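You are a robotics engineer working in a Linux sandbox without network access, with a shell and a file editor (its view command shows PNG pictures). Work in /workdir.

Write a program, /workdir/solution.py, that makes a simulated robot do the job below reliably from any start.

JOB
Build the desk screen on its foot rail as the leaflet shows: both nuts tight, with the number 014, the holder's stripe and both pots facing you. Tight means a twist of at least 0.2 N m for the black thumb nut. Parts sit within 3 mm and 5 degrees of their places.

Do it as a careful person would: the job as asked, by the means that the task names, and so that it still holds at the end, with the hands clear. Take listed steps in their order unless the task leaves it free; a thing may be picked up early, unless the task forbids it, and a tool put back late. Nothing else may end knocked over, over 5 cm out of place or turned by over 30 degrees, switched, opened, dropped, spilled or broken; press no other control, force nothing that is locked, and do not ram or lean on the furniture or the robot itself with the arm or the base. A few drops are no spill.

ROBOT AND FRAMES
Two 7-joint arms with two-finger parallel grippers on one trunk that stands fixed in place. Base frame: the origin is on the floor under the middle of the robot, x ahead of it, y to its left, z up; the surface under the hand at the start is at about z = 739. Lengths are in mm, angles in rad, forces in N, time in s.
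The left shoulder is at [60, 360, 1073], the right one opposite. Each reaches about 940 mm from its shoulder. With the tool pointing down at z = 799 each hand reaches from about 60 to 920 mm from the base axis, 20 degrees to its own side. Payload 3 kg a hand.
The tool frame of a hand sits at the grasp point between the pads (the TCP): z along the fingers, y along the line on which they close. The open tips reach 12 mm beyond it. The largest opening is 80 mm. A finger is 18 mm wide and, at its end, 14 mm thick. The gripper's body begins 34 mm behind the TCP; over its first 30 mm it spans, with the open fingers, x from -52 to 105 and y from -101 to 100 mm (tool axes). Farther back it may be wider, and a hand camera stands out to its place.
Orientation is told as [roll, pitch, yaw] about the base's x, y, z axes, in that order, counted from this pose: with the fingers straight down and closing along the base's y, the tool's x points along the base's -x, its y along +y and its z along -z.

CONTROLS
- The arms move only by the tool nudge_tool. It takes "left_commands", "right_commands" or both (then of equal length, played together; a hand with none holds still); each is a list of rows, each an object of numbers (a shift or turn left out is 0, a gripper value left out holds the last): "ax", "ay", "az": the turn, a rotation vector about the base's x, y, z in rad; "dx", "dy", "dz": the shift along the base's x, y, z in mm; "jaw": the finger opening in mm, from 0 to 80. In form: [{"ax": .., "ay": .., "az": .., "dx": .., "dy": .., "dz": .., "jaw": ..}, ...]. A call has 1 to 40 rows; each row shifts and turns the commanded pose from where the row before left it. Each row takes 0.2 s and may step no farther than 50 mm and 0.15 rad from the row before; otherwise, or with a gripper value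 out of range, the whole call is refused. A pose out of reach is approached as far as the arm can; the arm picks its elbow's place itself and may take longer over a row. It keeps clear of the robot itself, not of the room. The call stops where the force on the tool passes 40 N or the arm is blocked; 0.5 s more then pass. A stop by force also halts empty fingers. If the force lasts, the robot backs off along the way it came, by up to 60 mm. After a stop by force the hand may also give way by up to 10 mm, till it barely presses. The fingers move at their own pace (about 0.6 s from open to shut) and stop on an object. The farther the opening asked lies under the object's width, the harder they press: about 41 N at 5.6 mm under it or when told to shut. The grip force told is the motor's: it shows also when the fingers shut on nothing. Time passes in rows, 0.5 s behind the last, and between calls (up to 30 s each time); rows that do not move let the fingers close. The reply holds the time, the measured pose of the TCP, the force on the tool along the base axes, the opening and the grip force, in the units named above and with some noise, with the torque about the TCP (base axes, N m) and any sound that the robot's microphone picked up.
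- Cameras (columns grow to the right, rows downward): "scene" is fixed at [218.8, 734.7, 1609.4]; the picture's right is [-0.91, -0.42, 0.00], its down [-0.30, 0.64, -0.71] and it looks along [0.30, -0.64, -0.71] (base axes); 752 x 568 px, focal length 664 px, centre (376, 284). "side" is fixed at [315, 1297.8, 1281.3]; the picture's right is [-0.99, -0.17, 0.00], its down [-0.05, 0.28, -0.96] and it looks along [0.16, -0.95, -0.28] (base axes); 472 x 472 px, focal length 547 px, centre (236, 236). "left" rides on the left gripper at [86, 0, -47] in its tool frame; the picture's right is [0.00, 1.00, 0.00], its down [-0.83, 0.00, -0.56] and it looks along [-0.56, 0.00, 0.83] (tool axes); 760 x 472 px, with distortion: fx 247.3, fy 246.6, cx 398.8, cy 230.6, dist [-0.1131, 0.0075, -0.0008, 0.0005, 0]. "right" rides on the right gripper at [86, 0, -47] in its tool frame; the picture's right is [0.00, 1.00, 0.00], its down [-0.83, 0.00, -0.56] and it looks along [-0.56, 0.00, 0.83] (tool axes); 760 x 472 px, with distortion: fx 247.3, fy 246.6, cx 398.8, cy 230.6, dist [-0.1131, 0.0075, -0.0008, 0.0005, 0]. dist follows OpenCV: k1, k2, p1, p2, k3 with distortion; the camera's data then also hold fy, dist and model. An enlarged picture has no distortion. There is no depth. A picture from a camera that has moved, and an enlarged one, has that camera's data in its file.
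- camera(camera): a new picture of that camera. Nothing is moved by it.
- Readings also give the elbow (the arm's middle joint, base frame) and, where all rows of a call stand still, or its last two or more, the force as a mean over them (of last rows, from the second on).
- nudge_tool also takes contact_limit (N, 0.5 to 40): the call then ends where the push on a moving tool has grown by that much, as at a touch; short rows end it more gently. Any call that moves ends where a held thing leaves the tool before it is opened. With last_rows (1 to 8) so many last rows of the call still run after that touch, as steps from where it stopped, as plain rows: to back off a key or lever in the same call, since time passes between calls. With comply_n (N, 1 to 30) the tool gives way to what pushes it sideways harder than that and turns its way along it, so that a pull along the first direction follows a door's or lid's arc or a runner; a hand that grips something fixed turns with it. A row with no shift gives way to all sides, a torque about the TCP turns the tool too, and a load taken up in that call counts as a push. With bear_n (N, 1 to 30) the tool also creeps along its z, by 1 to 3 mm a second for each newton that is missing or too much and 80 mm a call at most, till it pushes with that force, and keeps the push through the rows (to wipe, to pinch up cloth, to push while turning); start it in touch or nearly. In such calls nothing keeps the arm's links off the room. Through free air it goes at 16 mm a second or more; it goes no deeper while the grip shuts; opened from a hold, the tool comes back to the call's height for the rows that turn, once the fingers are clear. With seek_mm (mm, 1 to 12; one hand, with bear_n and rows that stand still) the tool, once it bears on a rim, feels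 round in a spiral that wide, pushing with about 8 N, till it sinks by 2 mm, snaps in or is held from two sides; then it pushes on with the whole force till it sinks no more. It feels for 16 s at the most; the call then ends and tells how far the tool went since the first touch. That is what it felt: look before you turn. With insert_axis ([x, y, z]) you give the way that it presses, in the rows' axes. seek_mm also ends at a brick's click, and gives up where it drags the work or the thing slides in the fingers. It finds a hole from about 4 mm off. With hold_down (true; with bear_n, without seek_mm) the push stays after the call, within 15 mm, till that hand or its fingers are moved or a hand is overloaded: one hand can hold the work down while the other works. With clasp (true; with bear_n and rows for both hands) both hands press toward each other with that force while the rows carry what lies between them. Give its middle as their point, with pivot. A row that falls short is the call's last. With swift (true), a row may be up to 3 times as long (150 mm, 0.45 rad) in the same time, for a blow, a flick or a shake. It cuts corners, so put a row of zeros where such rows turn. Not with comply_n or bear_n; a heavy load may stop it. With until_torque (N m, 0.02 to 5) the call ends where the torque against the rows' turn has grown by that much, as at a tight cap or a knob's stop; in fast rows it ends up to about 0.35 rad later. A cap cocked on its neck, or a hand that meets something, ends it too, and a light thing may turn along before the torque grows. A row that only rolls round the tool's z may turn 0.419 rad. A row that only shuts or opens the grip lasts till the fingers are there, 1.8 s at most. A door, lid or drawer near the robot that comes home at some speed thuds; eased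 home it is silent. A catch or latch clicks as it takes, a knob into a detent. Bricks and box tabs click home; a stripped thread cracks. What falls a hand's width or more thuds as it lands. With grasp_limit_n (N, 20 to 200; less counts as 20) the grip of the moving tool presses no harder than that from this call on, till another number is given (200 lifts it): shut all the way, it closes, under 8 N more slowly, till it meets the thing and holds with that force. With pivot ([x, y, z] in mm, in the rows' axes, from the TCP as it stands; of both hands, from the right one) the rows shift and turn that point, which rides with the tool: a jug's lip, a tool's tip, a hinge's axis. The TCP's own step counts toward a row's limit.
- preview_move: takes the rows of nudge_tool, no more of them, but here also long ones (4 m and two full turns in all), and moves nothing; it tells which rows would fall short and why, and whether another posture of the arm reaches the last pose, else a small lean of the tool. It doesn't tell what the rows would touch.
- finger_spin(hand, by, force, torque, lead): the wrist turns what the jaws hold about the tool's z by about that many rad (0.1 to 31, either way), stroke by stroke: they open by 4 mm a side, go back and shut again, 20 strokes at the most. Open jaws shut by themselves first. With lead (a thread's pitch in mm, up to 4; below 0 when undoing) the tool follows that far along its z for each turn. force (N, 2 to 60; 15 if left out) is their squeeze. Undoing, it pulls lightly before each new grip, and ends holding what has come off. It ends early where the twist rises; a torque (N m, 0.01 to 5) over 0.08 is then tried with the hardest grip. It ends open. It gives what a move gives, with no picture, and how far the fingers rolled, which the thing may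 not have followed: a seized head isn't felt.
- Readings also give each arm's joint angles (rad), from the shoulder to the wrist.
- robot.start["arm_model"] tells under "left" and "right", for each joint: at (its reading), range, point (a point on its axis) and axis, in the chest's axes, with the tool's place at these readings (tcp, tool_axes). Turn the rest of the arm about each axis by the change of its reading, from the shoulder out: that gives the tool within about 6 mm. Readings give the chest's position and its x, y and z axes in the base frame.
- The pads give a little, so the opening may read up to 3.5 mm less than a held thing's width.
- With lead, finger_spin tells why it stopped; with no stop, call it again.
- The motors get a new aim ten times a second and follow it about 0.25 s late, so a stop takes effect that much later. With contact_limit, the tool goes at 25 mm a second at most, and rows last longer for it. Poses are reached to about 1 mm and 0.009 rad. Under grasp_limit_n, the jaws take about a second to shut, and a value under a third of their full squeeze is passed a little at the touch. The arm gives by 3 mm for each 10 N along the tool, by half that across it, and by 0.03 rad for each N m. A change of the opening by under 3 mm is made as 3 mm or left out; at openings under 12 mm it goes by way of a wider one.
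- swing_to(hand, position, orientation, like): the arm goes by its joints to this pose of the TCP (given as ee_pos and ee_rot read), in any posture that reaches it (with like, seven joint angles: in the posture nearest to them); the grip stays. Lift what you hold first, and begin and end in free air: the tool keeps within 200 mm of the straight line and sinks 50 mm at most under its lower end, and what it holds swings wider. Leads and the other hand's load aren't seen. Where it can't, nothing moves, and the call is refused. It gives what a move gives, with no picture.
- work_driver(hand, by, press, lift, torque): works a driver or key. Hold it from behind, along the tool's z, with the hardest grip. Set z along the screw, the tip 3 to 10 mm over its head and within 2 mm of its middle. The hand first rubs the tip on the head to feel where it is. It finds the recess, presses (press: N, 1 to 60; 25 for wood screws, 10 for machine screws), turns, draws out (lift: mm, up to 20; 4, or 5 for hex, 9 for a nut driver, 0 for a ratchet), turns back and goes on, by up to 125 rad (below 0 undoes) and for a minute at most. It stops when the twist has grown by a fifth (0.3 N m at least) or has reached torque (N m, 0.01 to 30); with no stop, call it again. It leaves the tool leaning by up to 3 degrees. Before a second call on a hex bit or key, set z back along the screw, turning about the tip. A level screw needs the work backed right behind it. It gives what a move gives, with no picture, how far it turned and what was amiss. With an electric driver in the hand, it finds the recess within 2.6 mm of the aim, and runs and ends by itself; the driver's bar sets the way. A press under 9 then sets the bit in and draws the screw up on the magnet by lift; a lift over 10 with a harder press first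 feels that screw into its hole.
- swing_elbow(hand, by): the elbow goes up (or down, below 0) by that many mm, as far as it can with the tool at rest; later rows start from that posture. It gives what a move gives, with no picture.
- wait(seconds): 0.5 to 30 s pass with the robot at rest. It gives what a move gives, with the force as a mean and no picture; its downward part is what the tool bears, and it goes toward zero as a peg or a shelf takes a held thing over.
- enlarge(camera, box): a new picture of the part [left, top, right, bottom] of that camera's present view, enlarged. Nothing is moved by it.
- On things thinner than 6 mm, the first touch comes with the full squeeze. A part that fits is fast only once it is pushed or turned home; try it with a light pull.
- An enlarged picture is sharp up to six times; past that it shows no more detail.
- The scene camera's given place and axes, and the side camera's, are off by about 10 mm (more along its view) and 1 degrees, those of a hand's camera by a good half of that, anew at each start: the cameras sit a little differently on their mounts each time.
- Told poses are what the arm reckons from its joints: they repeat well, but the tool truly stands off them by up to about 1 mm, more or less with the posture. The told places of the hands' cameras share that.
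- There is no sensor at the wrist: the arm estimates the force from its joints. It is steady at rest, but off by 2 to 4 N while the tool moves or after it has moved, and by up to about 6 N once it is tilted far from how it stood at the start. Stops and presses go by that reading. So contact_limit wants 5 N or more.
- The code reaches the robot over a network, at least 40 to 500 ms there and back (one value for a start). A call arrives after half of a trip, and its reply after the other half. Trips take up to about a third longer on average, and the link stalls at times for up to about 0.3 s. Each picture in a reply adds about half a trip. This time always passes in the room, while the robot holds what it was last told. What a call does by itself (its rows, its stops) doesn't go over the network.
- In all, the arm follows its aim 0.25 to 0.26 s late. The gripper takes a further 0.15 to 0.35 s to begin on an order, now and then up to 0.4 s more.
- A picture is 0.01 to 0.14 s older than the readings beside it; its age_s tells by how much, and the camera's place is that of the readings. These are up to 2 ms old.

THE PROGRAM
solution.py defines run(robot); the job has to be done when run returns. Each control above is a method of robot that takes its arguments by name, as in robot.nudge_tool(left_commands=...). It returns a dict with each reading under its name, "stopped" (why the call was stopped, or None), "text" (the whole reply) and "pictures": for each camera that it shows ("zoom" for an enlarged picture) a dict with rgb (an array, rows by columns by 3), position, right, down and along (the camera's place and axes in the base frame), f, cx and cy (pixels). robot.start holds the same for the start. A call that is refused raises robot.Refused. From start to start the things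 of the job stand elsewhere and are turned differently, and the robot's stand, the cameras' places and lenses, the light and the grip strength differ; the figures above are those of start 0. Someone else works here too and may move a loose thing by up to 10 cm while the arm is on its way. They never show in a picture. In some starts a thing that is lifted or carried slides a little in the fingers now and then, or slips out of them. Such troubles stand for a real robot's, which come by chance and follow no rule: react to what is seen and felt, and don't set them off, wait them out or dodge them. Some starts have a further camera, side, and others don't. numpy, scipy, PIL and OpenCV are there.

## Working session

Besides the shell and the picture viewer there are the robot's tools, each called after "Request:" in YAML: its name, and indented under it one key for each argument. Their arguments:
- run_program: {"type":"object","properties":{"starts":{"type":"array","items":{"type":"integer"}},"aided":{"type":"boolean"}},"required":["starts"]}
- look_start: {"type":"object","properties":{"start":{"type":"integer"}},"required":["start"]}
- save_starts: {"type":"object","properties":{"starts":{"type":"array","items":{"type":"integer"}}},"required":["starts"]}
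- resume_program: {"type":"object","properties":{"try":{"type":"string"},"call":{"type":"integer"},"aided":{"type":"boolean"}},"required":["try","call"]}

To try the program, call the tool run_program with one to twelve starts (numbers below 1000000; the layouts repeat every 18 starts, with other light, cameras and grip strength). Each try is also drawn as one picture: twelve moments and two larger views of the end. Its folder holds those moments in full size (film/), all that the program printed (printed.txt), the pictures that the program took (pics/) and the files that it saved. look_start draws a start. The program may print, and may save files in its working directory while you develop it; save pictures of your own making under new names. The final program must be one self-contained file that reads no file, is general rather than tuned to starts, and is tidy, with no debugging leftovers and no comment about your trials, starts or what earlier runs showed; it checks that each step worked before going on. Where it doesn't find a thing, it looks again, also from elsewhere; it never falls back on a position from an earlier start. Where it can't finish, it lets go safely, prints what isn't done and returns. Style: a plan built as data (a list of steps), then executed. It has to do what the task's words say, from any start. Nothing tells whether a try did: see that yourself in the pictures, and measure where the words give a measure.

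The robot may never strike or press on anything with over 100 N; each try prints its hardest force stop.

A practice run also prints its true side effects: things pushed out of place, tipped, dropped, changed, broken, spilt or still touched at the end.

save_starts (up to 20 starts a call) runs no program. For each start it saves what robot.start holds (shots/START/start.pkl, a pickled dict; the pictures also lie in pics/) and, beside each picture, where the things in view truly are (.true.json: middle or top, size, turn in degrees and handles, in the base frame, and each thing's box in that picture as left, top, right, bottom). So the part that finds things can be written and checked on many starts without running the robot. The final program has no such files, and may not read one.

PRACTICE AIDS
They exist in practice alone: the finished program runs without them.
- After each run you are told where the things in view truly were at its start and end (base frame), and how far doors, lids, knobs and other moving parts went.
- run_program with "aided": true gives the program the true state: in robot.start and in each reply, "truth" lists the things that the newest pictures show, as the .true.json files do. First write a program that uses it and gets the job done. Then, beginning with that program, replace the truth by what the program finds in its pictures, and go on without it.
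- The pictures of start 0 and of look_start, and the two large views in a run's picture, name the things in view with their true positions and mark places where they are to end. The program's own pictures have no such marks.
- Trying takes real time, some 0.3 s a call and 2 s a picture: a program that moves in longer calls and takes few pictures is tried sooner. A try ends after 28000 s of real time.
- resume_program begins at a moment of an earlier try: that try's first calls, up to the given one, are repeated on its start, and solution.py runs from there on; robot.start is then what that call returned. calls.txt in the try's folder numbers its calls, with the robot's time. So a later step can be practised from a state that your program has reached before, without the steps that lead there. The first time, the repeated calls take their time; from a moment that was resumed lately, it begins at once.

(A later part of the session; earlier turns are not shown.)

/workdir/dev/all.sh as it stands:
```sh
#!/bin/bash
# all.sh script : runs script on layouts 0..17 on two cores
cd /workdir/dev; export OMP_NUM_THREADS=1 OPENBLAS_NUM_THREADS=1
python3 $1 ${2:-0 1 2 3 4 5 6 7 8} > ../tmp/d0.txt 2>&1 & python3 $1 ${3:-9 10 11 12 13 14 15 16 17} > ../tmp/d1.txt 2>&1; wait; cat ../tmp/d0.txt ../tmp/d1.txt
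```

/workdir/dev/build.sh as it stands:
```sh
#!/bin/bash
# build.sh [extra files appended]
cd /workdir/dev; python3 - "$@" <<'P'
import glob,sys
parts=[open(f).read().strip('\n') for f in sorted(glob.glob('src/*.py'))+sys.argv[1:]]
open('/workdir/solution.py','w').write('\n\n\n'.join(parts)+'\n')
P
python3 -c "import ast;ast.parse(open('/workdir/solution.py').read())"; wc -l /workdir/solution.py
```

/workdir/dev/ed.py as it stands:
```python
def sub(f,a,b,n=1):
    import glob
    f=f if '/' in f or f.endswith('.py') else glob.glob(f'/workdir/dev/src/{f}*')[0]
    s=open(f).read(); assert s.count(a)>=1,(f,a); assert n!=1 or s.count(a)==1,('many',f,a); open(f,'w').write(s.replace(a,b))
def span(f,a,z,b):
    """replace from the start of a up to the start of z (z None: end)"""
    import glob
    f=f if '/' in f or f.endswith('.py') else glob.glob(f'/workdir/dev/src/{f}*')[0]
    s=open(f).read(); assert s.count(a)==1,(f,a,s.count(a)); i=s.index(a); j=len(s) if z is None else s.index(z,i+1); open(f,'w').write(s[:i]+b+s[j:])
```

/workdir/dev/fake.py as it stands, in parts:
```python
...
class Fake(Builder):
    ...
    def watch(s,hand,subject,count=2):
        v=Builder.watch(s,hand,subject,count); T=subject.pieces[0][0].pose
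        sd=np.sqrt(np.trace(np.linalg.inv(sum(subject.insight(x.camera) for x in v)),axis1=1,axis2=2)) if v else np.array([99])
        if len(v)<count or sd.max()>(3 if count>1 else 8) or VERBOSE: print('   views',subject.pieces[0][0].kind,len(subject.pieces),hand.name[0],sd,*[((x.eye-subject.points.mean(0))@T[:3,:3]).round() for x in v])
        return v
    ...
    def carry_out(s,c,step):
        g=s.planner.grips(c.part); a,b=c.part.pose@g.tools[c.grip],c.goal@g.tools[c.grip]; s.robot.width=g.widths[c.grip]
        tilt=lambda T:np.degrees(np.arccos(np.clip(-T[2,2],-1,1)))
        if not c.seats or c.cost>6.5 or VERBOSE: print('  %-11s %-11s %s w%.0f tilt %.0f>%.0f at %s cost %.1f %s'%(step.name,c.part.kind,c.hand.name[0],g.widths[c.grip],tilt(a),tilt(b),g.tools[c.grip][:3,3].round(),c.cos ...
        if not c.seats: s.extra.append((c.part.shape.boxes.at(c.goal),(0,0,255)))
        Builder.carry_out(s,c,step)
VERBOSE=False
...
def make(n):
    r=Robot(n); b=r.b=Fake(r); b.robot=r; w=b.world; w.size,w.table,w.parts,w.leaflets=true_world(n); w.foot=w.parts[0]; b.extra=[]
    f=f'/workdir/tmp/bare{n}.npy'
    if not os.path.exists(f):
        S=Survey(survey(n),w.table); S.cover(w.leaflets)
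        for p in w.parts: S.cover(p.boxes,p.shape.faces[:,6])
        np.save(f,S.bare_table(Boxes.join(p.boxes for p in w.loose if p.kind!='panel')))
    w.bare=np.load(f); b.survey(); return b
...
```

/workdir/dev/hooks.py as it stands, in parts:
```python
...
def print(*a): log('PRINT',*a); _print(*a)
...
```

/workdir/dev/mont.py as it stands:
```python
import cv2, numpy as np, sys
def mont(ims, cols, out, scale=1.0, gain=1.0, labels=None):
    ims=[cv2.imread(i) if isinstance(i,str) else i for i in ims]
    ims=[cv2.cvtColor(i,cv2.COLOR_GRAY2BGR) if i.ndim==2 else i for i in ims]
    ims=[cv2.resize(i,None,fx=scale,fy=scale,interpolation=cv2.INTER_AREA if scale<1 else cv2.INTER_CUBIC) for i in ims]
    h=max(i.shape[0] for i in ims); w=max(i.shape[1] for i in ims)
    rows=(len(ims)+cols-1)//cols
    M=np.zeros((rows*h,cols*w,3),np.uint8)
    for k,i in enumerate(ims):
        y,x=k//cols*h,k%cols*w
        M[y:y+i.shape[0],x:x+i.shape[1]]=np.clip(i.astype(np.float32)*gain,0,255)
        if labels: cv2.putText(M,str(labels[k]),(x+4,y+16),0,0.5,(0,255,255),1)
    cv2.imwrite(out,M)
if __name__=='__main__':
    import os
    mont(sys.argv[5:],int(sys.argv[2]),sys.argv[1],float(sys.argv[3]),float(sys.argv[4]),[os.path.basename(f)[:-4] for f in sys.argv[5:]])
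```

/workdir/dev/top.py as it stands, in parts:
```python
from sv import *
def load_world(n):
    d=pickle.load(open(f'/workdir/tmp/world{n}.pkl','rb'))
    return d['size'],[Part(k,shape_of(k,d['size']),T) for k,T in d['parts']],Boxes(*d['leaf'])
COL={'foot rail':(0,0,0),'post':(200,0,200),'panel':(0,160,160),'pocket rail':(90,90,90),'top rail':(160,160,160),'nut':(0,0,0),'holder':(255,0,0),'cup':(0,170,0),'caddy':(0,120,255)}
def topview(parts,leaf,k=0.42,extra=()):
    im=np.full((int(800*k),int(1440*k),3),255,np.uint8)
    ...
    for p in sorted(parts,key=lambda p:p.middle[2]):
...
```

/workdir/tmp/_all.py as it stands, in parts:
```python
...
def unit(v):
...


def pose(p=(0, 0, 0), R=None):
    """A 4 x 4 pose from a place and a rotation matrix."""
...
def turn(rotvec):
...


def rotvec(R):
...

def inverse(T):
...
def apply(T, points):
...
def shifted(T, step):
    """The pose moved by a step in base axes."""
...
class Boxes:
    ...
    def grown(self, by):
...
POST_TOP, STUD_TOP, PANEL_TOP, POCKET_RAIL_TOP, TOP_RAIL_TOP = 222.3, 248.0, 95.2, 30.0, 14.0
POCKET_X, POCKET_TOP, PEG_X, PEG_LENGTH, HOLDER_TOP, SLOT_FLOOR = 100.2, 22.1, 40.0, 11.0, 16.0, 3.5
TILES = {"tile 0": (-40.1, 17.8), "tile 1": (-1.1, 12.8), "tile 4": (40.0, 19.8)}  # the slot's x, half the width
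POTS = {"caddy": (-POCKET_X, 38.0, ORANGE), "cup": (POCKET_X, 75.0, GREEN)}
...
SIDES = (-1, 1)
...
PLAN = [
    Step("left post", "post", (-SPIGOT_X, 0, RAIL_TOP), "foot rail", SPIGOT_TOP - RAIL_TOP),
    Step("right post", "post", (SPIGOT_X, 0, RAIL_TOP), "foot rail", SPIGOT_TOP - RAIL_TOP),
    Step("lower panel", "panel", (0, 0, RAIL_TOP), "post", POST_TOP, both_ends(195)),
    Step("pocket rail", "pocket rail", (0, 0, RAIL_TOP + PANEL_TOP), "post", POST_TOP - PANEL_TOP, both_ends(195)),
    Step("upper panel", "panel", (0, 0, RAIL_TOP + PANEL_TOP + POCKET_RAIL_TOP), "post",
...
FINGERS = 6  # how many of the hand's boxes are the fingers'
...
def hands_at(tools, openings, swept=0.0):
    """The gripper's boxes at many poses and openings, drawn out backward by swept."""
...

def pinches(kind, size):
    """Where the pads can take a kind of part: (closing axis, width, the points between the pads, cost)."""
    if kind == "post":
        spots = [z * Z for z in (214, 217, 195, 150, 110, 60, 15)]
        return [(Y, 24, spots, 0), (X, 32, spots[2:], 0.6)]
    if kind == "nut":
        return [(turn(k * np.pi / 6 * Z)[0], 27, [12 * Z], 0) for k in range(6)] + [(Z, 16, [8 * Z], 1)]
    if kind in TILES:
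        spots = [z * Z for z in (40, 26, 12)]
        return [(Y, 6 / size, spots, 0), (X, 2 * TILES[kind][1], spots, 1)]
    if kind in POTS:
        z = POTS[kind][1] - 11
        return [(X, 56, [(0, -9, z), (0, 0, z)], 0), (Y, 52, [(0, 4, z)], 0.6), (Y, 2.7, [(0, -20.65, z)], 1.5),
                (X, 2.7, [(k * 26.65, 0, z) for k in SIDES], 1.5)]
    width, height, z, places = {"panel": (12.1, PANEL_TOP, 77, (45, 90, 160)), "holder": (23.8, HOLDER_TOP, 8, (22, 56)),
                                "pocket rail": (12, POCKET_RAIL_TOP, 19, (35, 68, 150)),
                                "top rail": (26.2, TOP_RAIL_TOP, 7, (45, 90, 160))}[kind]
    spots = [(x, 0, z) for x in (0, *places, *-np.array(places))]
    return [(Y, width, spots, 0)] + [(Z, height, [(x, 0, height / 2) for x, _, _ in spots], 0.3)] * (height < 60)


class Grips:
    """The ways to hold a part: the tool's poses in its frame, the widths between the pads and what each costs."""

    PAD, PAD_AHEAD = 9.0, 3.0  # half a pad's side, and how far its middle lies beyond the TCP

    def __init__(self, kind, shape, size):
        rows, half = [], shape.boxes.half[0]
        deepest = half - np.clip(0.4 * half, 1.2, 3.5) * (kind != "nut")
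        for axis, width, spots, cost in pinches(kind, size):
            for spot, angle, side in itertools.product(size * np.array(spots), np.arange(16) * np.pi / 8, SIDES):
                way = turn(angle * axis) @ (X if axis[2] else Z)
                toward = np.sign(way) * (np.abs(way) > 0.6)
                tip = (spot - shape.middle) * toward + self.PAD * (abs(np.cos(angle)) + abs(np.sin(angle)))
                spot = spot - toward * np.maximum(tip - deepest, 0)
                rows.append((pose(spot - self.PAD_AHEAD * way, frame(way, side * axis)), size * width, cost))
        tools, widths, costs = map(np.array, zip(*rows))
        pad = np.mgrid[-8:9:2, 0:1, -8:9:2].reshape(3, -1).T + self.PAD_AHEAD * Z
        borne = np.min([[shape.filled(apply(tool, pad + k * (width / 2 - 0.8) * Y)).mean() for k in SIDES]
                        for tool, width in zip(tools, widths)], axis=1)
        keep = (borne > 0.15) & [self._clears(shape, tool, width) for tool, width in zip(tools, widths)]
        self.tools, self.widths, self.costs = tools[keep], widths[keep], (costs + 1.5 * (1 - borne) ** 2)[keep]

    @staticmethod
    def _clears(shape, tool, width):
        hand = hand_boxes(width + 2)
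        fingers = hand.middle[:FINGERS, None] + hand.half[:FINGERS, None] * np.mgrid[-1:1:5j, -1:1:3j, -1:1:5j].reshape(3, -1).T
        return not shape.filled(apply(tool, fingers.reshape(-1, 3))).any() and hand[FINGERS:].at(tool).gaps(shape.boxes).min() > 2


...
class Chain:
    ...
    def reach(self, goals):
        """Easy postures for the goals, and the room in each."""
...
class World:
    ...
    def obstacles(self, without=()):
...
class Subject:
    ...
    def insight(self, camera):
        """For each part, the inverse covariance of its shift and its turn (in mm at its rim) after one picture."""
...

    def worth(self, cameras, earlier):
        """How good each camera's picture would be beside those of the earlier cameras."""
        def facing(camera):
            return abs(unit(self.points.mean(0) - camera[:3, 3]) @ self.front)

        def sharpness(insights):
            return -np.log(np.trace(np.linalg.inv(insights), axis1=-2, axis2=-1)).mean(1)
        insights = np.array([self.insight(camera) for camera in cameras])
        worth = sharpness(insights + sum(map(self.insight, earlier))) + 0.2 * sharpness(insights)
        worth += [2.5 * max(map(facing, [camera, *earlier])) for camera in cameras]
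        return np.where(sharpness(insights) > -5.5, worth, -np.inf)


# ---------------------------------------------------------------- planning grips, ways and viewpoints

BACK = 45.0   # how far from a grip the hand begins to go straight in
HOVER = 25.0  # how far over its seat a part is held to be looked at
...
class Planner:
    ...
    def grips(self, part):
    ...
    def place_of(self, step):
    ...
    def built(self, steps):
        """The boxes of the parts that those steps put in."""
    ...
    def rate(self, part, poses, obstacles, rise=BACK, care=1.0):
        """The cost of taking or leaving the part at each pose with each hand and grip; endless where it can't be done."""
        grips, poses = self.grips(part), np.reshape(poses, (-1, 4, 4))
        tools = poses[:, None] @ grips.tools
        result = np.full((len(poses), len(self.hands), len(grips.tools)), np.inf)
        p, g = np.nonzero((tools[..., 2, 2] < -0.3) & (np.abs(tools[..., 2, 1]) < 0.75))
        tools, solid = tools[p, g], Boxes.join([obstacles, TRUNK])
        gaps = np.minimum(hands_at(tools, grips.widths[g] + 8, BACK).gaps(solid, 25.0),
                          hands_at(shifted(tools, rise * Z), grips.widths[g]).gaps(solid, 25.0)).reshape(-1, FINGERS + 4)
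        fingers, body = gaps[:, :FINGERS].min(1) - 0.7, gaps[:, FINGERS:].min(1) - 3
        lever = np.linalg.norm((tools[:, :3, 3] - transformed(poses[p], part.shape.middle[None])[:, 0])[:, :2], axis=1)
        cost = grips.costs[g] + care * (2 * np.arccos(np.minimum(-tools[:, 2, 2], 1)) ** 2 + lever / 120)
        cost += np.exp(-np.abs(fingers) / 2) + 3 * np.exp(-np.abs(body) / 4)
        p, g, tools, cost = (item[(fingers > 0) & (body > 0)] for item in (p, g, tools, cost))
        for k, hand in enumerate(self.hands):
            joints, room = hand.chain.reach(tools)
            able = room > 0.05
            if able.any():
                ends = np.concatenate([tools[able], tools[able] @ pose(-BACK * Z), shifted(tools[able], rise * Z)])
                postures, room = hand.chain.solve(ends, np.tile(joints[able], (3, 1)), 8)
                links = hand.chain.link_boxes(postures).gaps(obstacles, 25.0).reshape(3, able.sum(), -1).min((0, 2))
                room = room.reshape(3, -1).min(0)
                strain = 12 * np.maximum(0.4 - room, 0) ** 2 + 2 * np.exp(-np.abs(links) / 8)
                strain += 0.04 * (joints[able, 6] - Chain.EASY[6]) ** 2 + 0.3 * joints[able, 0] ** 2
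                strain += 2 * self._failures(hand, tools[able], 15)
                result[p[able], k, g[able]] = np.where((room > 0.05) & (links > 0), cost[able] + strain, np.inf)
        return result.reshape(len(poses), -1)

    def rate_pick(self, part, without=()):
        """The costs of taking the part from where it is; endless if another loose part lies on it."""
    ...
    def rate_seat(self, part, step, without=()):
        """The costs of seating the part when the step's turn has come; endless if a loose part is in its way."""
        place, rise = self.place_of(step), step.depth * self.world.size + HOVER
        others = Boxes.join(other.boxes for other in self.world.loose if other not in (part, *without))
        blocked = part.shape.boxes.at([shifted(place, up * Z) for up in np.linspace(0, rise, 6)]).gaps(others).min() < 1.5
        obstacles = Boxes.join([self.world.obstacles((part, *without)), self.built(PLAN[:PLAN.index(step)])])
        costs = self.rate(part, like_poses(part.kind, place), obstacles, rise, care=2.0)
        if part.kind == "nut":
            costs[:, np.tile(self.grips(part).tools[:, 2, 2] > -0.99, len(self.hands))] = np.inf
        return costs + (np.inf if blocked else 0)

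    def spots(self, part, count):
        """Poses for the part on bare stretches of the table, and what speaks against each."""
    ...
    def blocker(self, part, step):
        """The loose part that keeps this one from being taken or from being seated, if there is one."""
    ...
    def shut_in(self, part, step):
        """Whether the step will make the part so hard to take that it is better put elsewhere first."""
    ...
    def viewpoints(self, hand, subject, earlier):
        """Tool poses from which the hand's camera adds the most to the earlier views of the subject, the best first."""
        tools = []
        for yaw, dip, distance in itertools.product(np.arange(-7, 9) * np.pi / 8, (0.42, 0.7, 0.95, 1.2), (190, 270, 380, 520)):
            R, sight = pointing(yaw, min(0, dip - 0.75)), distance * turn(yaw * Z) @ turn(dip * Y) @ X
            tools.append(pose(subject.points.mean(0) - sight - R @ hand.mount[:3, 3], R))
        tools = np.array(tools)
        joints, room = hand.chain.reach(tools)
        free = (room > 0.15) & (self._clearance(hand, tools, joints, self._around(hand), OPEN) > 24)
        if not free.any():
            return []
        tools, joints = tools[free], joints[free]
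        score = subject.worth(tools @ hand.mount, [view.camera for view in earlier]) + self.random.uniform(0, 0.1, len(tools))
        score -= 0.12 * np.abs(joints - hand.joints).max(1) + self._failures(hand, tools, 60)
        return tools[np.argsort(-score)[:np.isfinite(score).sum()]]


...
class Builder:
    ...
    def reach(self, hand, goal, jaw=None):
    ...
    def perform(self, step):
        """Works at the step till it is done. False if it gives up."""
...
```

```bash
cd /workdir/dev; python3 - <<'P'
from ed import *
span('55','    def worth',None,'''    def worth(self, cameras, earlier):
        """How good each camera's picture would be beside those of the earlier cameras."""
        def sharpness(insights):
            return -2 * np.log(np.linalg.inv(insights).diagonal(axis1=-2, axis2=-1)).mean((1, 2))
        insights = np.array([self.insight(camera) for camera in cameras])
        worth = sharpness(insights + sum(map(self.insight, earlier))) + 0.2 * sharpness(insights)
        sights = unit(self.points.mean(0) - cameras[:, :3, 3])
        facing = np.abs(sights @ self.front)
        for camera in earlier:
            sight = unit(self.points.mean(0) - camera[:3, 3])
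            worth -= 5 * np.maximum(sights @ sight - 0.7, 0)
            facing = np.maximum(facing, abs(sight @ self.front))
        return np.where(sharpness(insights) > -6, worth + 2.5 * facing, -np.inf)
''')
sub('60','''        for yaw, dip, distance in itertools.product(np.arange(-7, 9) * np.pi / 8, (0.42, 0.7, 0.95, 1.2), (190, 270, 380, 520)):
''','''        for yaw, dip, distance in itertools.product(np.arange(-7, 9) * np.pi / 8, np.linspace(0.15, 1.2, 5), (190, 270, 370, 500)):
''')
P
time python3 fake.py 7 | grep views; ./all.sh fake.py "12 3" "17 2" | cut -c1-150
```

```text
   views post 1 r [1.75] [-68.  13. 177.] [ 87. 134. 218.]
   views post 2 l [1.69 1.69] [333. -64. 148.] [323. 219. 312.]
   views caddy 1 r [0.9] [-54.  42. 177.] [152. 195. 108.]
   views cup 1 r [0.91] [ -1. -69. 177.] [-64. 162.  76.]
   views caddy 1 r [0.9] [-54.  42. 177.] [152. 195. 108.]
   views post 1 r [1.91] [ 38. -90. 252.] [228.  97. 108.]
   views post 2 l [1.23 1.  ] [-185.   35.   28.] [-147. -223.   40.]
   views pocket rail 1 l [2.21] [-110.   25.  153.] [  24. -146.  119.]
   views panel 1 l [1.23] [240. -60. 108.] [ 39. 155. 218.]
   views panel 2 r [1.06 1.07] [157. -30. 218.] [103. 157.  28.]
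   views panel 2 r [14.5   6.31] [ 205. -303.   55.]
   views pocket rail 1 l [2.15] [112.  -5. 153.] [  -5. -112.  153.]
   views pocket rail 2 l [0.98 1.02] [-146.   28.  119.] [ -96. -145.   76.]
   views pocket rail 2 l [9.96 8.81] [-413.  272.   75.]
   views panel 1 l [1.23] [240. -60. 108.] [-24. 158. 218.]
   views panel 2 r [1.06 1.07] [157. -30. 218.] [103. 157.  28.]
   views panel 2 r [14.5   6.31] [ 205. -303.   55.]
   views top rail 1 l [3.39] [-244.   43.  108.] [ -28. -157.  218.]
   views top rail 2 r [1.03 0.95] [146. -28. 119.] [ 96. 145.  76.]
   views top rail 2 r [12.15  9.38] [ 413. -272.   75.]
   views nut 1 r [3.53] [-33. 171.  76.] [-145.   30.  119.]
   views nut 2 l [6.7  1.48] [  88. -252.   40.] [ 305. -148.  148.]
   views nut 1 r [2.3] [-21.  65. 177.] [-54. 166.  76.]
   views nut 2 l [7.04 1.69] [-252.  -88.   40.] [-159. -329.   55.]
   views holder 1 r [1.34] [ 21. 173.  76.] [ 60. -34. 177.]
   views holder 2 r [1.68 1.64] [ 223. -147.   40.] [332.  69. 148.]
   views holder 1 l [1.35] [ 33. 171.  76.] [-170.  -35.   76.]
   views tile 0 1 l [0.98] [ -7. -68. 177.] [-49. 167.  76.]
   views tile 0 2 l [1.22 1.65] [-223.  147.   40.] [-261.  -54.   40.]
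   views tile 0 1 r [0.98] [ -35. -185.   28.] [171. -33.  76.]
   views tile 1 1 r [0.9] [ 18. 173.  76.] [173. -18.  76.]
   views tile 1 2 r [1.3 1.9] [ 223. -147.   40.] [332.  69. 148.]
   views tile 1 1 l [1.07] [ -35. -185.   28.] [ 58. -38. 177.]
   views tile 4 1 l [0.92] [ 16. 148. 119.] [173. -18.  76.]
   views tile 4 2 l [1.18 1.91] [-223.  147.   40.] [-280. -190.  148.]
   views tile 4 1 r [0.98] [ -35. -185.   28.] [ 58. -38. 177.]
   views caddy 1 r [0.87] [-68.  13. 177.] [ 82. 124. 119.]
   views caddy 2 l [2.12 2.11] [-358.  -74.   55.] [-177.  -37.  466.]
   views caddy 1 l [0.98] [ -28. -146.  119.] [-96.  18. 252.]
   views cup 1 r [0.92] [-39.  57. 177.] [123.  83. 119.]
   views cup 2 l [2.37 2.55] [-283.  -58.  231.] [-484. -100.   75.]
   views cup 1 r [0.99] [ -33. -171.   76.] [ 96.  20. 252.]
LAYOUT 12
   views panel 2 r [14.64  9.45] [ 458. -187.   75.]
   views pocket rail 2 r [8.25 9.58] [ 458. -187.   75.]
   views panel 2 r [14.64  9.45] [ 458. -187.   75.]
   views top rail 1 l [3.48] [-247.  -13.  108.] [ 33.  92. 252.]
   views top rail 2 r [11.79  9.76] [ 458. -187.   75.]
  left nut    nut         r w25 tilt 0>0 at [ 0.  0. 15.] cost 10.5 to [ 496. -201.] up [0. 0. 1.]
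   views nut 2 r [6.41 1.72] [-123. -215.  108.] [-353.  -96.   55.]
   views nut 1 r [4.87] [234.  81. 108.] [-52. 151. 218.]
right nut: there is no way to move the nut
   views nut 1 r [4.87] [234.  81. 108.] [-52. 151. 218.]
right nut: there is no way to move the nut
   views nut 1 r [4.87] [234.  81. 108.] [-52. 151. 218.]
right nut: there is no way to move the nut
   views nut 1 r [4.87] [234.  81. 108.] [-52. 151. 218.]
right nut: there is no way to move the nut
   views nut 1 r [4.87] [234.  81. 108.] [-52. 151. 218.]
right nut: there is no way to move the nut
   views nut 1 r [4.87] [234.  81. 108.] [-52. 151. 218.]
right nut: there is no way to move the nut
   views nut 1 r [4.87] [234.  81. 108.] [-52. 151. 218.]
right nut: there is no way to move the nut
   views nut 1 r [4.87] [234.  81. 108.] [-52. 151. 218.]
right nut: there is no way to move the nut
   views nut 1 r [4.87] [234.  81. 108.] [-52. 151. 218.]
right nut: there is no way to move the nut
  FAILED right nut
  cpu 34 sim 827 swings 162
LAYOUT 3
  right post  post        r w26 tilt 60>23 at [  1.   0. 233.] cost 7.4 SEAT
  pocket rail pocket rail r w13 tilt 0>0 at [-0.  0. 23.] cost 9.3 to [ 748. -392.] up [0. 0. 1.]
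  holder      holder      r w17 tilt 22>68 at [61. -5.  9.] cost 20.0 to [ 509. -298.] up [1. 0. 0.]
   views panel 2 r [14.65  8.77] [ 417. -265.   75.]
   views pocket rail 2 l [10.38  8.92] [-405. -284.   75.]
   views panel 2 r [14.65  8.77] [ 417. -265.   75.]
   views top rail 1 l [3.37] [-244.   43.  108.] [ -28. -157.  218.]
   views top rail 2 r [12.08  9.29] [ 417. -265.   75.]
  left nut    nut         r w29 tilt 23>23 at [-1.  1. 18.] cost 11.9 to [521. 115.] up [0. 0. 1.]
   views nut 2 r [7.   1.69] [-205.  171.   40.] [-32. 364.  55.]
   views nut 1 r [3.11] [-147.  -22.  119.] [  17. -111.  153.]
   views nut 2 l [6.75 1.59] [171. 205.  40.] [-30. 338. 148.]
  holder      holder      r w26 tilt 68>23 at [ 1.  0. 18.] cost 8.1 SEAT
  caddy       caddy       r w60 tilt 0>0 at [ 0.  0. 32.] cost 9.3 to [ 534. -386.] up [0. 0. 1.]
  cpu 44 sim 1543 swings 319
LAYOUT 17
  pocket rail pocket rail r w11 tilt 0>0 at [-0.  0. 21.] cost 7.4 to [ 720. -435.] up [0. 0. 1.]
   views panel 2 r [14.64  9.63] [479. 121.  75.]
   views pocket rail 2 l [9.17 9.78] [-479. -121.   75.]
   views panel 2 r [14.64  9.63] [479. 121.  75.]
   views top rail 1 l [3.27] [-238.  -68.  108.] [-27.  94. 252.]
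   views top rail 2 l [11.63  9.71] [-479. -121.   75.]
   views nut 2 r [7.15 1.62] [ 73. 257.  40.] [233. 130.  40.]
   views nut 1 r [4.86] [ 62. 163.  76.] [-179.  170.  108.]
right nut: there is no way to move the nut
   views nut 1 r [4.86] [ 62. 163.  76.] [-179.  170.  108.]
right nut: there is no way to move the nut
   views nut 1 r [4.86] [ 62. 163.  76.] [-179.  170.  108.]
right nut: there is no way to move the nut
   views nut 1 r [4.86] [ 62. 163.  76.] [-179.  170.  108.]
right nut: there is no way to move the nut
   views nut 1 r [4.86] [ 62. 163.  76.] [-179.  170.  108.]
right nut: there is no way to move the nut
   views nut 1 r [4.86] [ 62. 163.  76.] [-179.  170.  108.]
right nut: there is no way to move the nut
   views nut 1 r [4.86] [ 62. 163.  76.] [-179.  170.  108.]
right nut: there is no way to move the nut
   views nut 1 r [4.86] [ 62. 163.  76.] [-179.  170.  108.]
right nut: there is no way to move the nut
   views nut 1 r [4.86] [ 62. 163.  76.] [-179.  170.  108.]
right nut: there is no way to move the nut
  FAILED right nut
  cpu 32 sim 879 swings 187
LAYOUT 2
  right post  post        l w30 tilt 23>68 at [  0.   7. 181.] cost 14.1 SEAT
  cup         cup         r w52 tilt 23>23 at [ 0. -1. 62.] cost 14.1 to [ 494. -518.] up [0. 0. 1.]
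  holder      holder      r w15 tilt 0>0 at [-20.   5.   7.] cost 26.6 to [ 656. -319.] up [0. 1. 0.]
   views panel 2 r [17.17  9.83] [486. -89.  75.]
   views panel 2 r [14.49  6.85] [ 208. -301.   55.]
   views top rail 1 l [3.31] [-244.   39.  108.] [ -25. -158.  218.]
   views top rail 2 r [11.4   8.34] [ 208. -301.   55.]
   views nut 2 r [7.08 1.47] [263. -48.  40.] [  77. -358.   55.]
   views nut 2 l [7.05 1.47] [-89. 252.  40.] [-365.   19.   55.]
  holder      holder      r w15 tilt 23>68 at [21.  7.  7.] cost 19.8 to [468.   0.] up [1. 0. 0.]
  holder      holder      r w22 tilt 68>22 at [21.  0. 17.] cost 9.1 SEAT
caddy: there is no way to move the caddy
caddy: there is no way to move the caddy
caddy: there is no way to move the caddy
caddy: there is no way to move the caddy
caddy: there is no way to move the caddy
caddy: there is no way to move the caddy
caddy: there is no way to move the caddy
caddy: there is no way to move the caddy
caddy: there is no way to move the caddy
  FAILED caddy
  cpu 71 sim 1417 swings 298
real	0m39.379s
user	0m39.131s
sys	0m0.440s
```

```bash
cd /workdir/dev; cat > why.py <<'P'
from fake import *
import fake, builtins
def why(n):
    b=make(n); p=b.planner
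    for step in PLAN:
        if not b.perform(step): break
    for part in [q for q in b.world.loose if q.kind==step.kind]:
        a,e=p.rate_pick(part),p.rate_seat(part,step); k=len(p.grips(part).tools)
        print('WHY',n,step.name,part.middle,apply(inverse(b.world.foot.pose),part.middle),'pick',a.reshape(2,-1).min(1),'seat',e.reshape(-1,2,k).min((0,2)),'both',(a+e).min(),'spots',len(p.spots(part,60)[0]), 'free pick',p.rate_pick(part,b.world.loose).min())
        g=p.grips(part); tools=part.pose@g.tools; ok=(tools[:,2,2]<-.3)&(abs(tools[:,2,1])<.75)
        for name,ob in [('table',b.world.obstacles()[0]),('leaf',b.world.leaflets.grown((25,3,15)))]+[(q.kind,q.boxes) for q in b.world.known if q is not part]:
            gaps=hands_at(tools[ok],g.widths[ok]+8,BACK).gaps(ob).reshape(-1,10).min(1)
            if (gaps<3).any(): print('WHY   ',name,(gaps<3).sum(),ok.sum(),gaps.max())
        for h in b.hands: print('WHY reach',(h.chain.reach(tools[ok])[1]>.05).sum())
    cv2.imwrite(f'/workdir/tmp/plan{n}.png',topview(b.world.known,b.world.leaflets))
for n in sys.argv[1:]: why(int(n))
P
./all.sh why.py "12 17" "2" | grep WHY; python3 mont.py ../tmp/m.png 3 0.6 1 ../tmp/plan12.png ../tmp/plan17.png ../tmp/plan2.png
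```

```text
WHY 12 right nut [ 692.   -102.    756.85] [129.88  29.38   9.08] pick [inf inf] seat [ inf 0.89] both inf spots 60 free pick inf
WHY    table 36 84 3.2583885525704943
WHY    foot rail 84 84 -0.5003497074522105
WHY    top rail 32 84 60.0
WHY    pocket rail 67 84 39.851833086672414
WHY    cup 48 84 53.485329723421025
WHY    panel 67 84 60.0
WHY    panel 81 84 6.1499136144788835
WHY    post 58 84 38.162720442422824
WHY reach 43
WHY reach 59
WHY 17 right nut [ 594.   -152.    750.75] [132.33 -28.1    9.17] pick [inf inf] seat [ inf 0.88] both inf spots 60 free pick inf
WHY    table 36 84 3.2923546264236876
WHY    foot rail 84 84 -0.8184555224439194
WHY    top rail 20 84 60.0
WHY    pocket rail 67 84 39.1882039402629
WHY    panel 63 84 60.0
WHY    panel 81 84 7.898052748131652
WHY    post 58 84 35.49752768367403
WHY reach 49
WHY reach 63
WHY 2 caddy [ 625.43 -398.6   757.04] [430.77 -70.43  17.51] pick [ inf 0.16] seat [5.9 3.7] both inf spots 60 free pick 0.1564998722215513
WHY    table 20 64 15.890804226715701
WHY    cup 2 64 60.0
WHY reach 0
WHY reach 53
```

View /workdir/tmp/m.png

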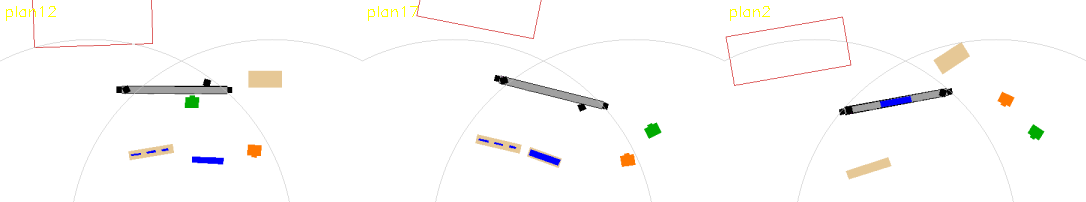

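```bash
cd /workdir/dev; python3 - <<'P'
from ed import *
sub('27','[(turn(k * np.pi / 6 * Z)[0], 27, [12 * Z], 0) for k in range(6)]','[(turn(k * np.pi / 18 * Z)[0], 27, [12 * Z], 0) for k in range(18)]')
sub('27','np.arange(16) * np.pi / 8, SIDES)','np.arange(32) * np.pi / 16, SIDES)')
sub('fake.py',"if len(v)<count or sd.max()>(3 if count>1 else 8) or VERBOSE","if len(v)<count or VERBOSE")
sub('fake.py',"if not c.seats or c.cost>6.5 or VERBOSE","if c.cost>(8 if c.seats else 13) or VERBOSE")
P
time ./all.sh fake.py | cut -c1-150 | uniq
```

```text
Still running in the background as job /tmp/bash_jobs.1000/8b89799a1c83 (pid 3429).
```

```bash
cat /tmp/bash_jobs.1000/8b89799a1c83/stdout | sed 's/  */ /g' | awk '/LAYOUT/{printf "\n%s:",$0;next}{printf " |%s",$0}'
```

```text
LAYOUT 0: | holder holder l w17 tilt 0>0 at [23. 3. 8.] cost 24.8 to [601. 444.] up [0. 1. 0.] | holder holder l w17 tilt 34>56 at [-25. 6. 8.] cost 18.3 to [435. 369.] up [-1. 0. 0.] | holder holder l w25 tilt 68>22 at [-1. 0. 18.] cost 8.2 SEAT |cup: the right hand finds no free way | cpu 97 sim 1510 swings 294
LAYOUT 1: | holder holder r w24 tilt 22>68 at [58. 0. -2.] cost 20.4 to [ 468. -348.] up [1. 0. 0.] | holder holder r w24 tilt 68>22 at [ 1. 0. 18.] cost 8.4 SEAT | cpu 67 sim 1415 swings 287
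LAYOUT 2: | right post post l w30 tilt 23>68 at [ 0. 7. 181.] cost 14.1 SEAT | holder holder r w15 tilt 0>0 at [0. 5. 7.] cost 26.0 to [ 431. -341.] up [0. 1. 0.] | holder holder r w15 tilt 34>56 at [-22. 8. 7.] cost 18.7 to [456. -65.] up [-1. 0. 0.] | holder holder l w22 tilt 68>23 at [-1. 0. 17.] cost 8.9 SEAT |caddy: there is no way to move the caddy | FAILED caddy | cpu 125 sim 1398 swings 294
LAYOUT 3: | holder holder r w17 tilt 34>56 at [25. -6. 9.] cost 19.9 to [ 737. -526.] up [1. 0. 0.] | holder holder r w26 tilt 68>23 at [ 1. 0. 18.] cost 8.0 SEAT | cpu 76 sim 1508 swings 308
LAYOUT 4: | cup cup r w56 tilt 56>56 at [ 0. -11. 66.] cost 12.0 SEAT | cpu 91 sim 1402 swings 275
LAYOUT 5: | cpu 65 sim 1542 swings 316
LAYOUT 6: | caddy caddy l w53 tilt 0>0 at [ 0. 0. 29.] cost 44.7 to [647. 519.] up [0. 0. 1.] |right post: the left hand finds no free way |caddy: there is no way to move the caddy | FAILED caddy | cpu 122 sim 1358 swings 282
LAYOUT 7: | caddy caddy r w59 tilt 45>45 at [ 0. -12. 31.] cost 14.0 to [ 514. -519.] up [0. 0. 1.] | cpu 67 sim 1473 swings 293
LAYOUT 8: | caddy caddy l w55 tilt 23>23 at [ 0. -10. 29.] cost 8.4 SEAT | cpu 62 sim 1458 swings 303
LAYOUT 9: | cpu 63 sim 1448 swings 298
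LAYOUT 10: |left post: the left hand finds no free way | caddy caddy r w3 tilt 34>34 at [-26. 2. 29.] cost 16.6 to [ 425. -376.] up [0. 0. 1.] | right post post r w31 tilt 23>68 at [ 0. 6. 148.] cost 13.2 SEAT | cpu 88 sim 1483 swings 297
LAYOUT 11: | right nut nut r w27 tilt 0>0 at [ 0. -0. 16.] cost 8.6 SEAT | holder holder l w16 tilt 34>56 at [24. 6. 8.] cost 19.5 to [ 524. -255.] up [1. 0. 0.] | holder holder r w24 tilt 68>22 at [ 1. 0. 18.] cost 8.3 SEAT | cpu 77 sim 1478 swings 297
LAYOUT 12: |caddy: there is no way to move the caddy | FAILED caddy | cpu 122 sim 1234 swings 256
LAYOUT 13: | right nut nut r w28 tilt 11>11 at [ 0. -1. 17.] cost 13.0 to [ 703. -349.] up [0. 0. 1.] | cpu 67 sim 1431 swings 294
LAYOUT 14: | cpu 82 sim 1391 swings 271
LAYOUT 15: | right nut nut r w28 tilt 45>45 at [-1. 2. 18.] cost 16.8 to [ 725. -448.] up [0. 0. 1.] | cpu 68 sim 1378 swings 270
LAYOUT 16: | left post post r w22 tilt 45>45 at [ -4. 0. 182.] cost 8.1 SEAT | right nut nut l w25 tilt 23>23 at [ 1. -0. 18.] cost 13.7 to [443. 304.] up [0. 0. 1.] | right post post r w22 tilt 11>11 at [ 3. 0. 55.] cost 15.7 to [ 698. -150.] up [1. 0. 0.] | right post post r w22 tilt 34>56 at [ 4. 0. 181.] cost 9.0 SEAT |caddy: there is no way to move the caddy | FAILED caddy | cpu 122 sim 1329 swings 277
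LAYOUT 17: |right nut: there is no way to move the nut | FAILED right nut | cpu 91 sim 879 swings 187
```

```bash
cd /workdir/dev; cat > why2.py <<'P'
from fake import *
b=make(2); p=b.planner; w=b.world; print(w.size)
for step in PLAN[-2:]:
  part=[q for q in w.loose if q.kind==step.kind][0]; g=p.grips(part); ob=p.built(PLAN[:PLAN.index(step)])
  e=p.rate_seat(part,step,w.loose).reshape(2,-1); tb=w.obstacles()[0]
  for k,t in enumerate(g.tools):
    if abs(t[0,1])>.9 and t[2,2]<-.3 and t[1,2]>-.01 and t[1,0]<0:
        T=p.place_of(step)@t; rise=step.depth*w.size+HOVER
        print(step.kind,'tilt %.0f'%np.degrees(np.arccos(-t[2,2])),t[:3,3].round(),np.minimum(hands_at(T[None],g.widths[k]+8,BACK).gaps(ob),hands_at(shifted(T,rise*Z)[None],g.widths[k]).gaps(ob))[5:].round(),'table',hands_at((part.pose@t)[None],60).gaps(tb)[5:].round(),e[:,k])
b=make(17); p=b.planner; w=b.world
for part in [q for q in w.loose if q.kind=='nut']:
    print(part.middle,p.rate_pick(part).min(),p.rate_pick(part,w.loose).min(),[p.shut_in(part,s) for s in PLAN[:6]], p.blocker(part,PLAN[7]))
P
python3 why2.py | cut -c1-200
```

```text
0.921881638026655
caddy tilt 0 [ 0. -8. 28.] [ 22.   1. -20.  60. -14.] table [42. 60. 60. 60. 60.] [inf inf]
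caddy tilt 11 [ 0. -9. 28.] [27. 11. -9. 60.  6.] table [40. 55. 60. 42. 60.] [inf inf]
caddy tilt 23 [ 0. -9. 28.] [28. 19.  0. 60. 28.] table [37. 47. 60. 20. 60.] [inf inf]
caddy tilt 34 [  0. -10.  27.] [30. 29.  9. 60. 50.] table [33. 38. 60. -3. 60.] [ inf 2.85]
caddy tilt 45 [  0. -10.  27.] [34. 37. 22. 60. 60.] table [ 29.  29.  60. -24.  60.] [inf 3.7]
caddy tilt 56 [  0. -11.  27.] [38. 46. 34. 60. 60.] table [ 26.  20.  60. -43.  42.] [5.39 5.26]
caddy tilt 68 [  0. -11.  26.] [41. 55. 47. 60. 60.] table [ 22.  10.  60. -60.  20.] [7.07  inf]
caddy tilt 0 [ 0.  0. 28.] [ 21.  -7. -18.  52. -22.] table [42. 60. 60. 60. 60.] [inf inf]
caddy tilt 11 [ 0. -1. 28.] [ 24.   2. -17.  60.  -2.] table [40. 55. 60. 42. 60.] [inf inf]
caddy tilt 23 [ 0. -1. 28.] [27. 11. -7. 60. 20.] table [37. 47. 60. 20. 60.] [inf inf]
caddy tilt 34 [ 0. -2. 27.] [27. 20.  1. 60. 41.] table [33. 38. 60. -3. 60.] [inf inf]
caddy tilt 45 [ 0. -2. 27.] [28. 29. 13. 60. 60.] table [ 29.  29.  60. -24.  60.] [ inf 3.74]
caddy tilt 56 [ 0. -2. 27.] [31. 38. 26. 60. 60.] table [ 26.  20.  60. -43.  42.] [5.29 5.08]
caddy tilt 68 [ 0. -3. 26.] [34. 47. 38. 60. 60.] table [ 22.  10.  60. -60.  20.] [6.99  inf]
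caddy tilt 0 [-25.   0.  28.] [ 21.  -7. -18.  52. -24.] table [42. 60. 60. 60. 60.] [inf inf]
caddy tilt 11 [-25.  -1.  28.] [ 24.   2. -17.  60.  -2.] table [40. 55. 60. 42. 60.] [inf inf]
caddy tilt 23 [-25.  -1.  28.] [27. 11. -7. 60. 20.] table [37. 47. 60. 20. 60.] [inf inf]
caddy tilt 0 [25.  0. 28.] [ 11.  -6. -18.  52. -22.] table [42. 60. 60. 60. 60.] [inf inf]
caddy tilt 11 [25. -1. 28.] [ 15.   5. -17.  60.  -2.] table [40. 55. 60. 42. 60.] [inf inf]
caddy tilt 23 [25. -1. 28.] [19. 11. -7. 60. 20.] table [37. 47. 60. 20. 60.] [inf inf]
cup tilt 0 [ 0. -8. 62.] [ 22.   1. -20.  60. -14.] table [60. 60. 60. 60. 60.] [inf inf]
cup tilt 11 [ 0. -9. 62.] [28. 11. -9. 60.  6.] table [60. 60. 60. 60. 60.] [inf inf]
cup tilt 23 [ 0. -9. 62.] [28. 19.  0. 60. 28.] table [60. 60. 60. 54. 60.] [inf inf]
cup tilt 34 [  0. -10.  61.] [30. 29.  9. 60. 50.] table [60. 60. 60. 31. 60.] [2.92 2.69]
cup tilt 45 [  0. -10.  61.] [34. 37. 22. 60. 60.] table [60. 60. 60. 10. 60.] [4.58 4.29]
cup tilt 56 [  0. -11.  61.] [38. 46. 34. 60. 60.] table [60. 54. 60. -9. 60.] [inf inf]
cup tilt 68 [  0. -11.  60.] [41. 55. 47. 60. 60.] table [ 56.  45.  60. -26.  54.] [inf inf]
cup tilt 0 [ 0.  0. 62.] [ 21.  -7. -18.  52. -22.] table [60. 60. 60. 60. 60.] [inf inf]
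cup tilt 11 [ 0. -1. 62.] [ 24.   2. -17.  60.  -2.] table [60. 60. 60. 60. 60.] [inf inf]
cup tilt 23 [ 0. -1. 62.] [28. 11. -7. 60. 20.] table [60. 60. 60. 54. 60.] [inf inf]
cup tilt 34 [ 0. -2. 61.] [28. 20.  1. 60. 41.] table [60. 60. 60. 31. 60.] [inf inf]
cup tilt 45 [ 0. -2. 61.] [28. 29. 13. 60. 60.] table [60. 60. 60. 10. 60.] [4.37 4.24]
cup tilt 56 [ 0. -2. 61.] [31. 38. 26. 60. 60.] table [60. 54. 60. -9. 60.] [inf inf]
cup tilt 68 [ 0. -3. 60.] [34. 47. 38. 60. 60.] table [ 56.  45.  60. -26.  54.] [inf inf]
cup tilt 0 [-25.   0.  62.] [ 21.  -6. -18.  52. -22.] table [60. 60. 60. 60. 60.] [inf inf]
cup tilt 11 [-25.  -1.  62.] [ 24.   5. -17.  60.  -2.] table [60. 60. 60. 60. 60.] [inf inf]
cup tilt 23 [-25.  -1.  62.] [28. 11. -7. 60. 20.] table [60. 60. 60. 54. 60.] [inf inf]
cup tilt 0 [25.  0. 62.] [ 11.  -7. -18.  52. -24.] table [60. 60. 60. 60. 60.] [inf inf]
cup tilt 11 [25. -1. 62.] [ 15.   2. -17.  60.  -2.] table [60. 60. 60. 60. 60.] [inf inf]
cup tilt 23 [25. -1. 62.] [19. 11. -7. 60. 20.] table [60. 60. 60. 54. 60.] [inf inf]
[ 443.   -254.    750.75] 3.0392278467436173 1.0682542098235845 [False, False, False, False, False, False] None
[ 594.   -152.    750.75] inf inf [False, False, False, False, False, False] None
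```

```bash
cd /workdir/dev; python3 - <<'P'
from ed import *
sub('27','''            for spot, angle, side in itertools.product(size * np.array(spots), np.arange(32) * np.pi / 16, SIDES):
''','''            angles = np.linspace(0, 2 * np.pi, 64 if kind in POTS and not cost else 16, endpoint=False)
            for spot, angle, side in itertools.product(size * np.array(spots), angles, SIDES):
''')
sub('27','z = POTS[kind][1] - 11','z = POTS[kind][1] - 10')
P
python3 - <<'P'
from fake import *
b=make(17); p=b.planner; w=b.world; part=[q for q in w.loose if q.kind=='nut'][1]; g=p.grips(part); print(w.size,len(g.tools))
tools=part.pose@g.tools; ok=tools[:,2,2]<-.99
G=hands_at(tools[ok],g.widths[ok]+8,BACK).gaps(w.foot.boxes).reshape(-1,10); print(ok.sum(),G[np.argsort(-G.min(1))[:3]]); print(np.sort(np.degrees(np.arctan2(tools[ok][:,1,1],tools[ok][:,0,1]))).round(), np.degrees(rotvec(w.foot.pose[:3,:3])))
P
```

```text
0.9406727504034592 608
36 [[ 5.4   6.62 14.62  1.36  6.62 14.62 -3.38 34.62 42.33 60.  ]
 [ 1.36  6.62 14.62  5.4   6.62 14.62 -3.38 42.41 34.44 60.  ]
 [ 5.5   6.62 14.62  1.19  6.62 14.59 -3.38 42.31 36.62 60.  ]]
[-179. -169. -159. -149. -139. -129. -119. -109.  -99.  -89.  -79.  -69.  -59.  -49.  -39.  -29.  -19.   -9.    1.   11.   21.   31.   41.   51.   61.   71.   81.   91.
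  101.  111.  121.  131.  141.  151.  161.  171.] [   0.      0.   -104.15]
```

```bash
cd /workdir/dev; python3 - <<'P'
from ed import *
span('27','def pinches','class Grips','''def pinches(kind, size):
    """Where the pads can take a kind of part: (closing axis, width, the points between the pads, cost, the
    number of directions round that axis from which the hand may come)."""
    if kind == "post":
        spots = [z * Z for z in (214, 217, 195, 150, 110, 60, 15)]
        return [(Y, 24, spots, 0, 16), (X, 32, spots[2:], 0.6, 16)]
    if kind == "nut":
        turns = [turn(k * np.pi / 18 * Z) for k in range(18)]
        return ([(x, 27, [12 * Z], 0, 16) for x, _, _ in turns[::3]] + [(Z, 16, [8 * Z], 1, 16)]
                + [(x, 27, [z * Z + k * 3 * y for z in (12, 18) for k in SIDES], 1.5, 1) for x, y, _ in turns])
    if kind in TILES:
        spots = [z * Z for z in (40, 26, 12)]
        return [(Y, 6 / size, spots, 0, 16), (X, 2 * TILES[kind][1], spots, 1, 16)]
    if kind in POTS:
        z = POTS[kind][1] - 10
        return [(X, 56, [(0, -9, z)], 0, 64), (X, 56, [(0, 0, z)], 0, 16), (Y, 52, [(0, 4, z)], 0.6, 16),
                (Y, 2.7, [(0, -20.55, z)], 1.5, 16), (X, 2.7, [(k * 26.65, 0, z) for k in SIDES], 1.5, 16)]
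    width, height, z, places = {"panel": (12.1, PANEL_TOP, 77, (45, 90, 160)), "holder": (23.8, HOLDER_TOP, 8, (22, 56)),
                                "pocket rail": (12, POCKET_RAIL_TOP, 19, (35, 68, 150)),
                                "top rail": (26.2, TOP_RAIL_TOP, 7, (45, 90, 160))}[kind]
    spots = [(x, 0, z) for x in (0, *places, *-np.array(places))]
    return [(Y, width, spots, 0, 16)] + [(Z, height, [(x, 0, height / 2) for x, _, _ in spots], 0.3, 16)] * (height < 60)


''')
sub('27','for axis, width, spots, cost in','for axis, width, spots, cost, count in')
sub('27','np.linspace(0, 2 * np.pi, 64 if kind in POTS and not cost else 16, endpoint=False)','np.linspace(-np.pi, np.pi, count, endpoint=False)')
sub('60','''            costs[:, np.tile(self.grips(part).tools[:, 2, 2] > -0.99, len(self.hands))] = np.inf
''','''            off_axis = np.abs(self.grips(part).tools[:, :2, 2:]).max((1, 2)) > 0.1
            costs[:, np.tile(off_axis, len(self.hands))] = np.inf
''')
sub('60','gaps[:, FINGERS:].min(1) - 3','gaps[:, FINGERS:].min(1) - 2')
P
time ./all.sh fake.py "2 6 12 4" "16 17 15 0" | cut -c1-150 | uniq| sed 's/  */ /g' | awk '/LAYOUT/{printf "\n%s:",$0;next}{printf " |%s",$0}'
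```

```text
LAYOUT 2: | right post post l w30 tilt 23>68 at [ 0. 7. 181.] cost 14.0 SEAT | holder holder r w15 tilt 0>0 at [-0. 5. 7.] cost 26.2 to [ 431. -341.] up [0. 1. 0.] | holder holder r w15 tilt 23>68 at [53. 7. 7.] cost 19.6 to [ 487. -337.] up [1. 0. 0.] | holder holder r w22 tilt 68>22 at [ 1. 0. 17.] cost 8.6 SEAT | cpu 58 sim 1519 swings 316
LAYOUT 6: |right post: the left hand finds no free way | cpu 55 sim 1452 swings 295
LAYOUT 12: | right nut nut r w25 tilt 0>0 at [-1. 2. 15.] cost 15.0 to [ 574. -310.] up [0. 0. 1.] | cpu 53 sim 1322 swings 267
LAYOUT 4: | cpu 69 sim 1449 swings 285
LAYOUT 16: | left post post r w22 tilt 45>45 at [ -4. 0. 182.] cost 8.1 SEAT | right post post r w22 tilt 0>0 at [ 3. 0. 14.] cost 15.3 to [ 768. -334.] up [1. 0. 0.] | right post post r w22 tilt 45>45 at [ 4. 0. 199.] cost 9.7 SEAT | cpu 59 sim 1466 swings 300
LAYOUT 17: |right nut: there is no way to move the nut | FAILED right nut | cpu 57 sim 879 swings 187
LAYOUT 15: | cpu 58 sim 1521 swings 306
LAYOUT 0: | caddy caddy r w59 tilt 11>11 at [ 0. -10. 33.] cost 14.1 to [534. 99.] up [0. 0. 1.] | holder holder l w17 tilt 0>0 at [23. 3. 8.] cost 25.4 to [527. 456.] up [0. 1. 0.] | right nut nut r w29 tilt 23>23 at [-1. -0. 18.] cost 14.0 to [ 689. -516.] up [0. 0. 1.] | short right [-0.2 -0.48 0.71 3.04 0.5 0.15 0.17] |right nut: the right arm stopped: fell short | holder holder l w17 tilt 23>68 at [60. 5. 8.] cost 19.5 to [584. 373.] up [1. 0. 0.] | holder holder r w25 tilt 68>23 at [ 1. 0. 18.] cost 8.6 SEAT |cup: the right hand finds no free way | cpu 83 sim 1515 swings 296
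real	4m17.769s
user	7m58.145s
sys	0m6.849s
```

```bash
cd /workdir/dev; python3 - <<'P'
from fake import *
b=make(17); p=b.planner; w=b.world; part=[q for q in w.loose if q.kind=='nut'][1]; g=p.grips(part); print(w.size,len(g.tools),p.rate_pick(part).min(),[p.shut_in(part,s) for s in PLAN[:3]])
tools=part.pose@g.tools; ok=tools[:,2,2]<-.3
G=hands_at(tools[ok],g.widths[ok]+8,BACK).gaps(w.obstacles([part])).reshape(-1,10); o=np.argsort(-G.min(1))[:3]; print(ok.sum(),G[o],g.tools[ok][o][:,:3,3], np.unique(g.tools[:,2,3].round()))
P
```

```text
0.9406727504034592 368 inf [False, False, False]
228 [[ 7.93 11.26 19.26  4.17 11.26 19.26  1.26 35.44 27.71 60.  ]
 [ 4.17 11.26 19.26  7.93 11.26 19.26  1.26 32.78  9.85 60.  ]
 [ 7.93 11.26 19.26  4.   11.26 14.59  1.26 31.03 20.06 57.78]] [[ 1.81  2.16 19.93]
 [ 1.81  2.16 19.93]
 [ 1.41  2.44 19.93]] [ 0.  1.  3.  8. 10. 11. 12. 15. 18. 20.]
```

```bash
cd /workdir/dev; python3 - <<'P'
from ed import *
sub('60','gaps[:, FINGERS:].min(1) - 2','gaps[:, FINGERS:].min(1)')
sub('60','3 * np.exp(-np.abs(body) / 4)','8 * np.exp(-np.abs(body) / 3.5)')
P
echo "VERB=False; STOP_AFTER=None" > ../tmp/opt.py; ./build.sh hooks.py ../tmp/opt.py; python3 fake.py 17 17 | uniq | head -5
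```

```text
2312 /workdir/solution.py
LAYOUT 17
  right nut   nut         r w25 tilt 0>0 at [ 1.  2. 20.] cost 19.6 to [ 706. -420.] up [0. 0. 1.]
  caddy       caddy       l w53 tilt 28>28 at [  0. -10.  29.] cost 8.3 SEAT
caddy: the left hand finds no free way
  caddy       caddy       l w53 tilt 28>28 at [  0. -10.  29.] cost 10.3 SEAT
```

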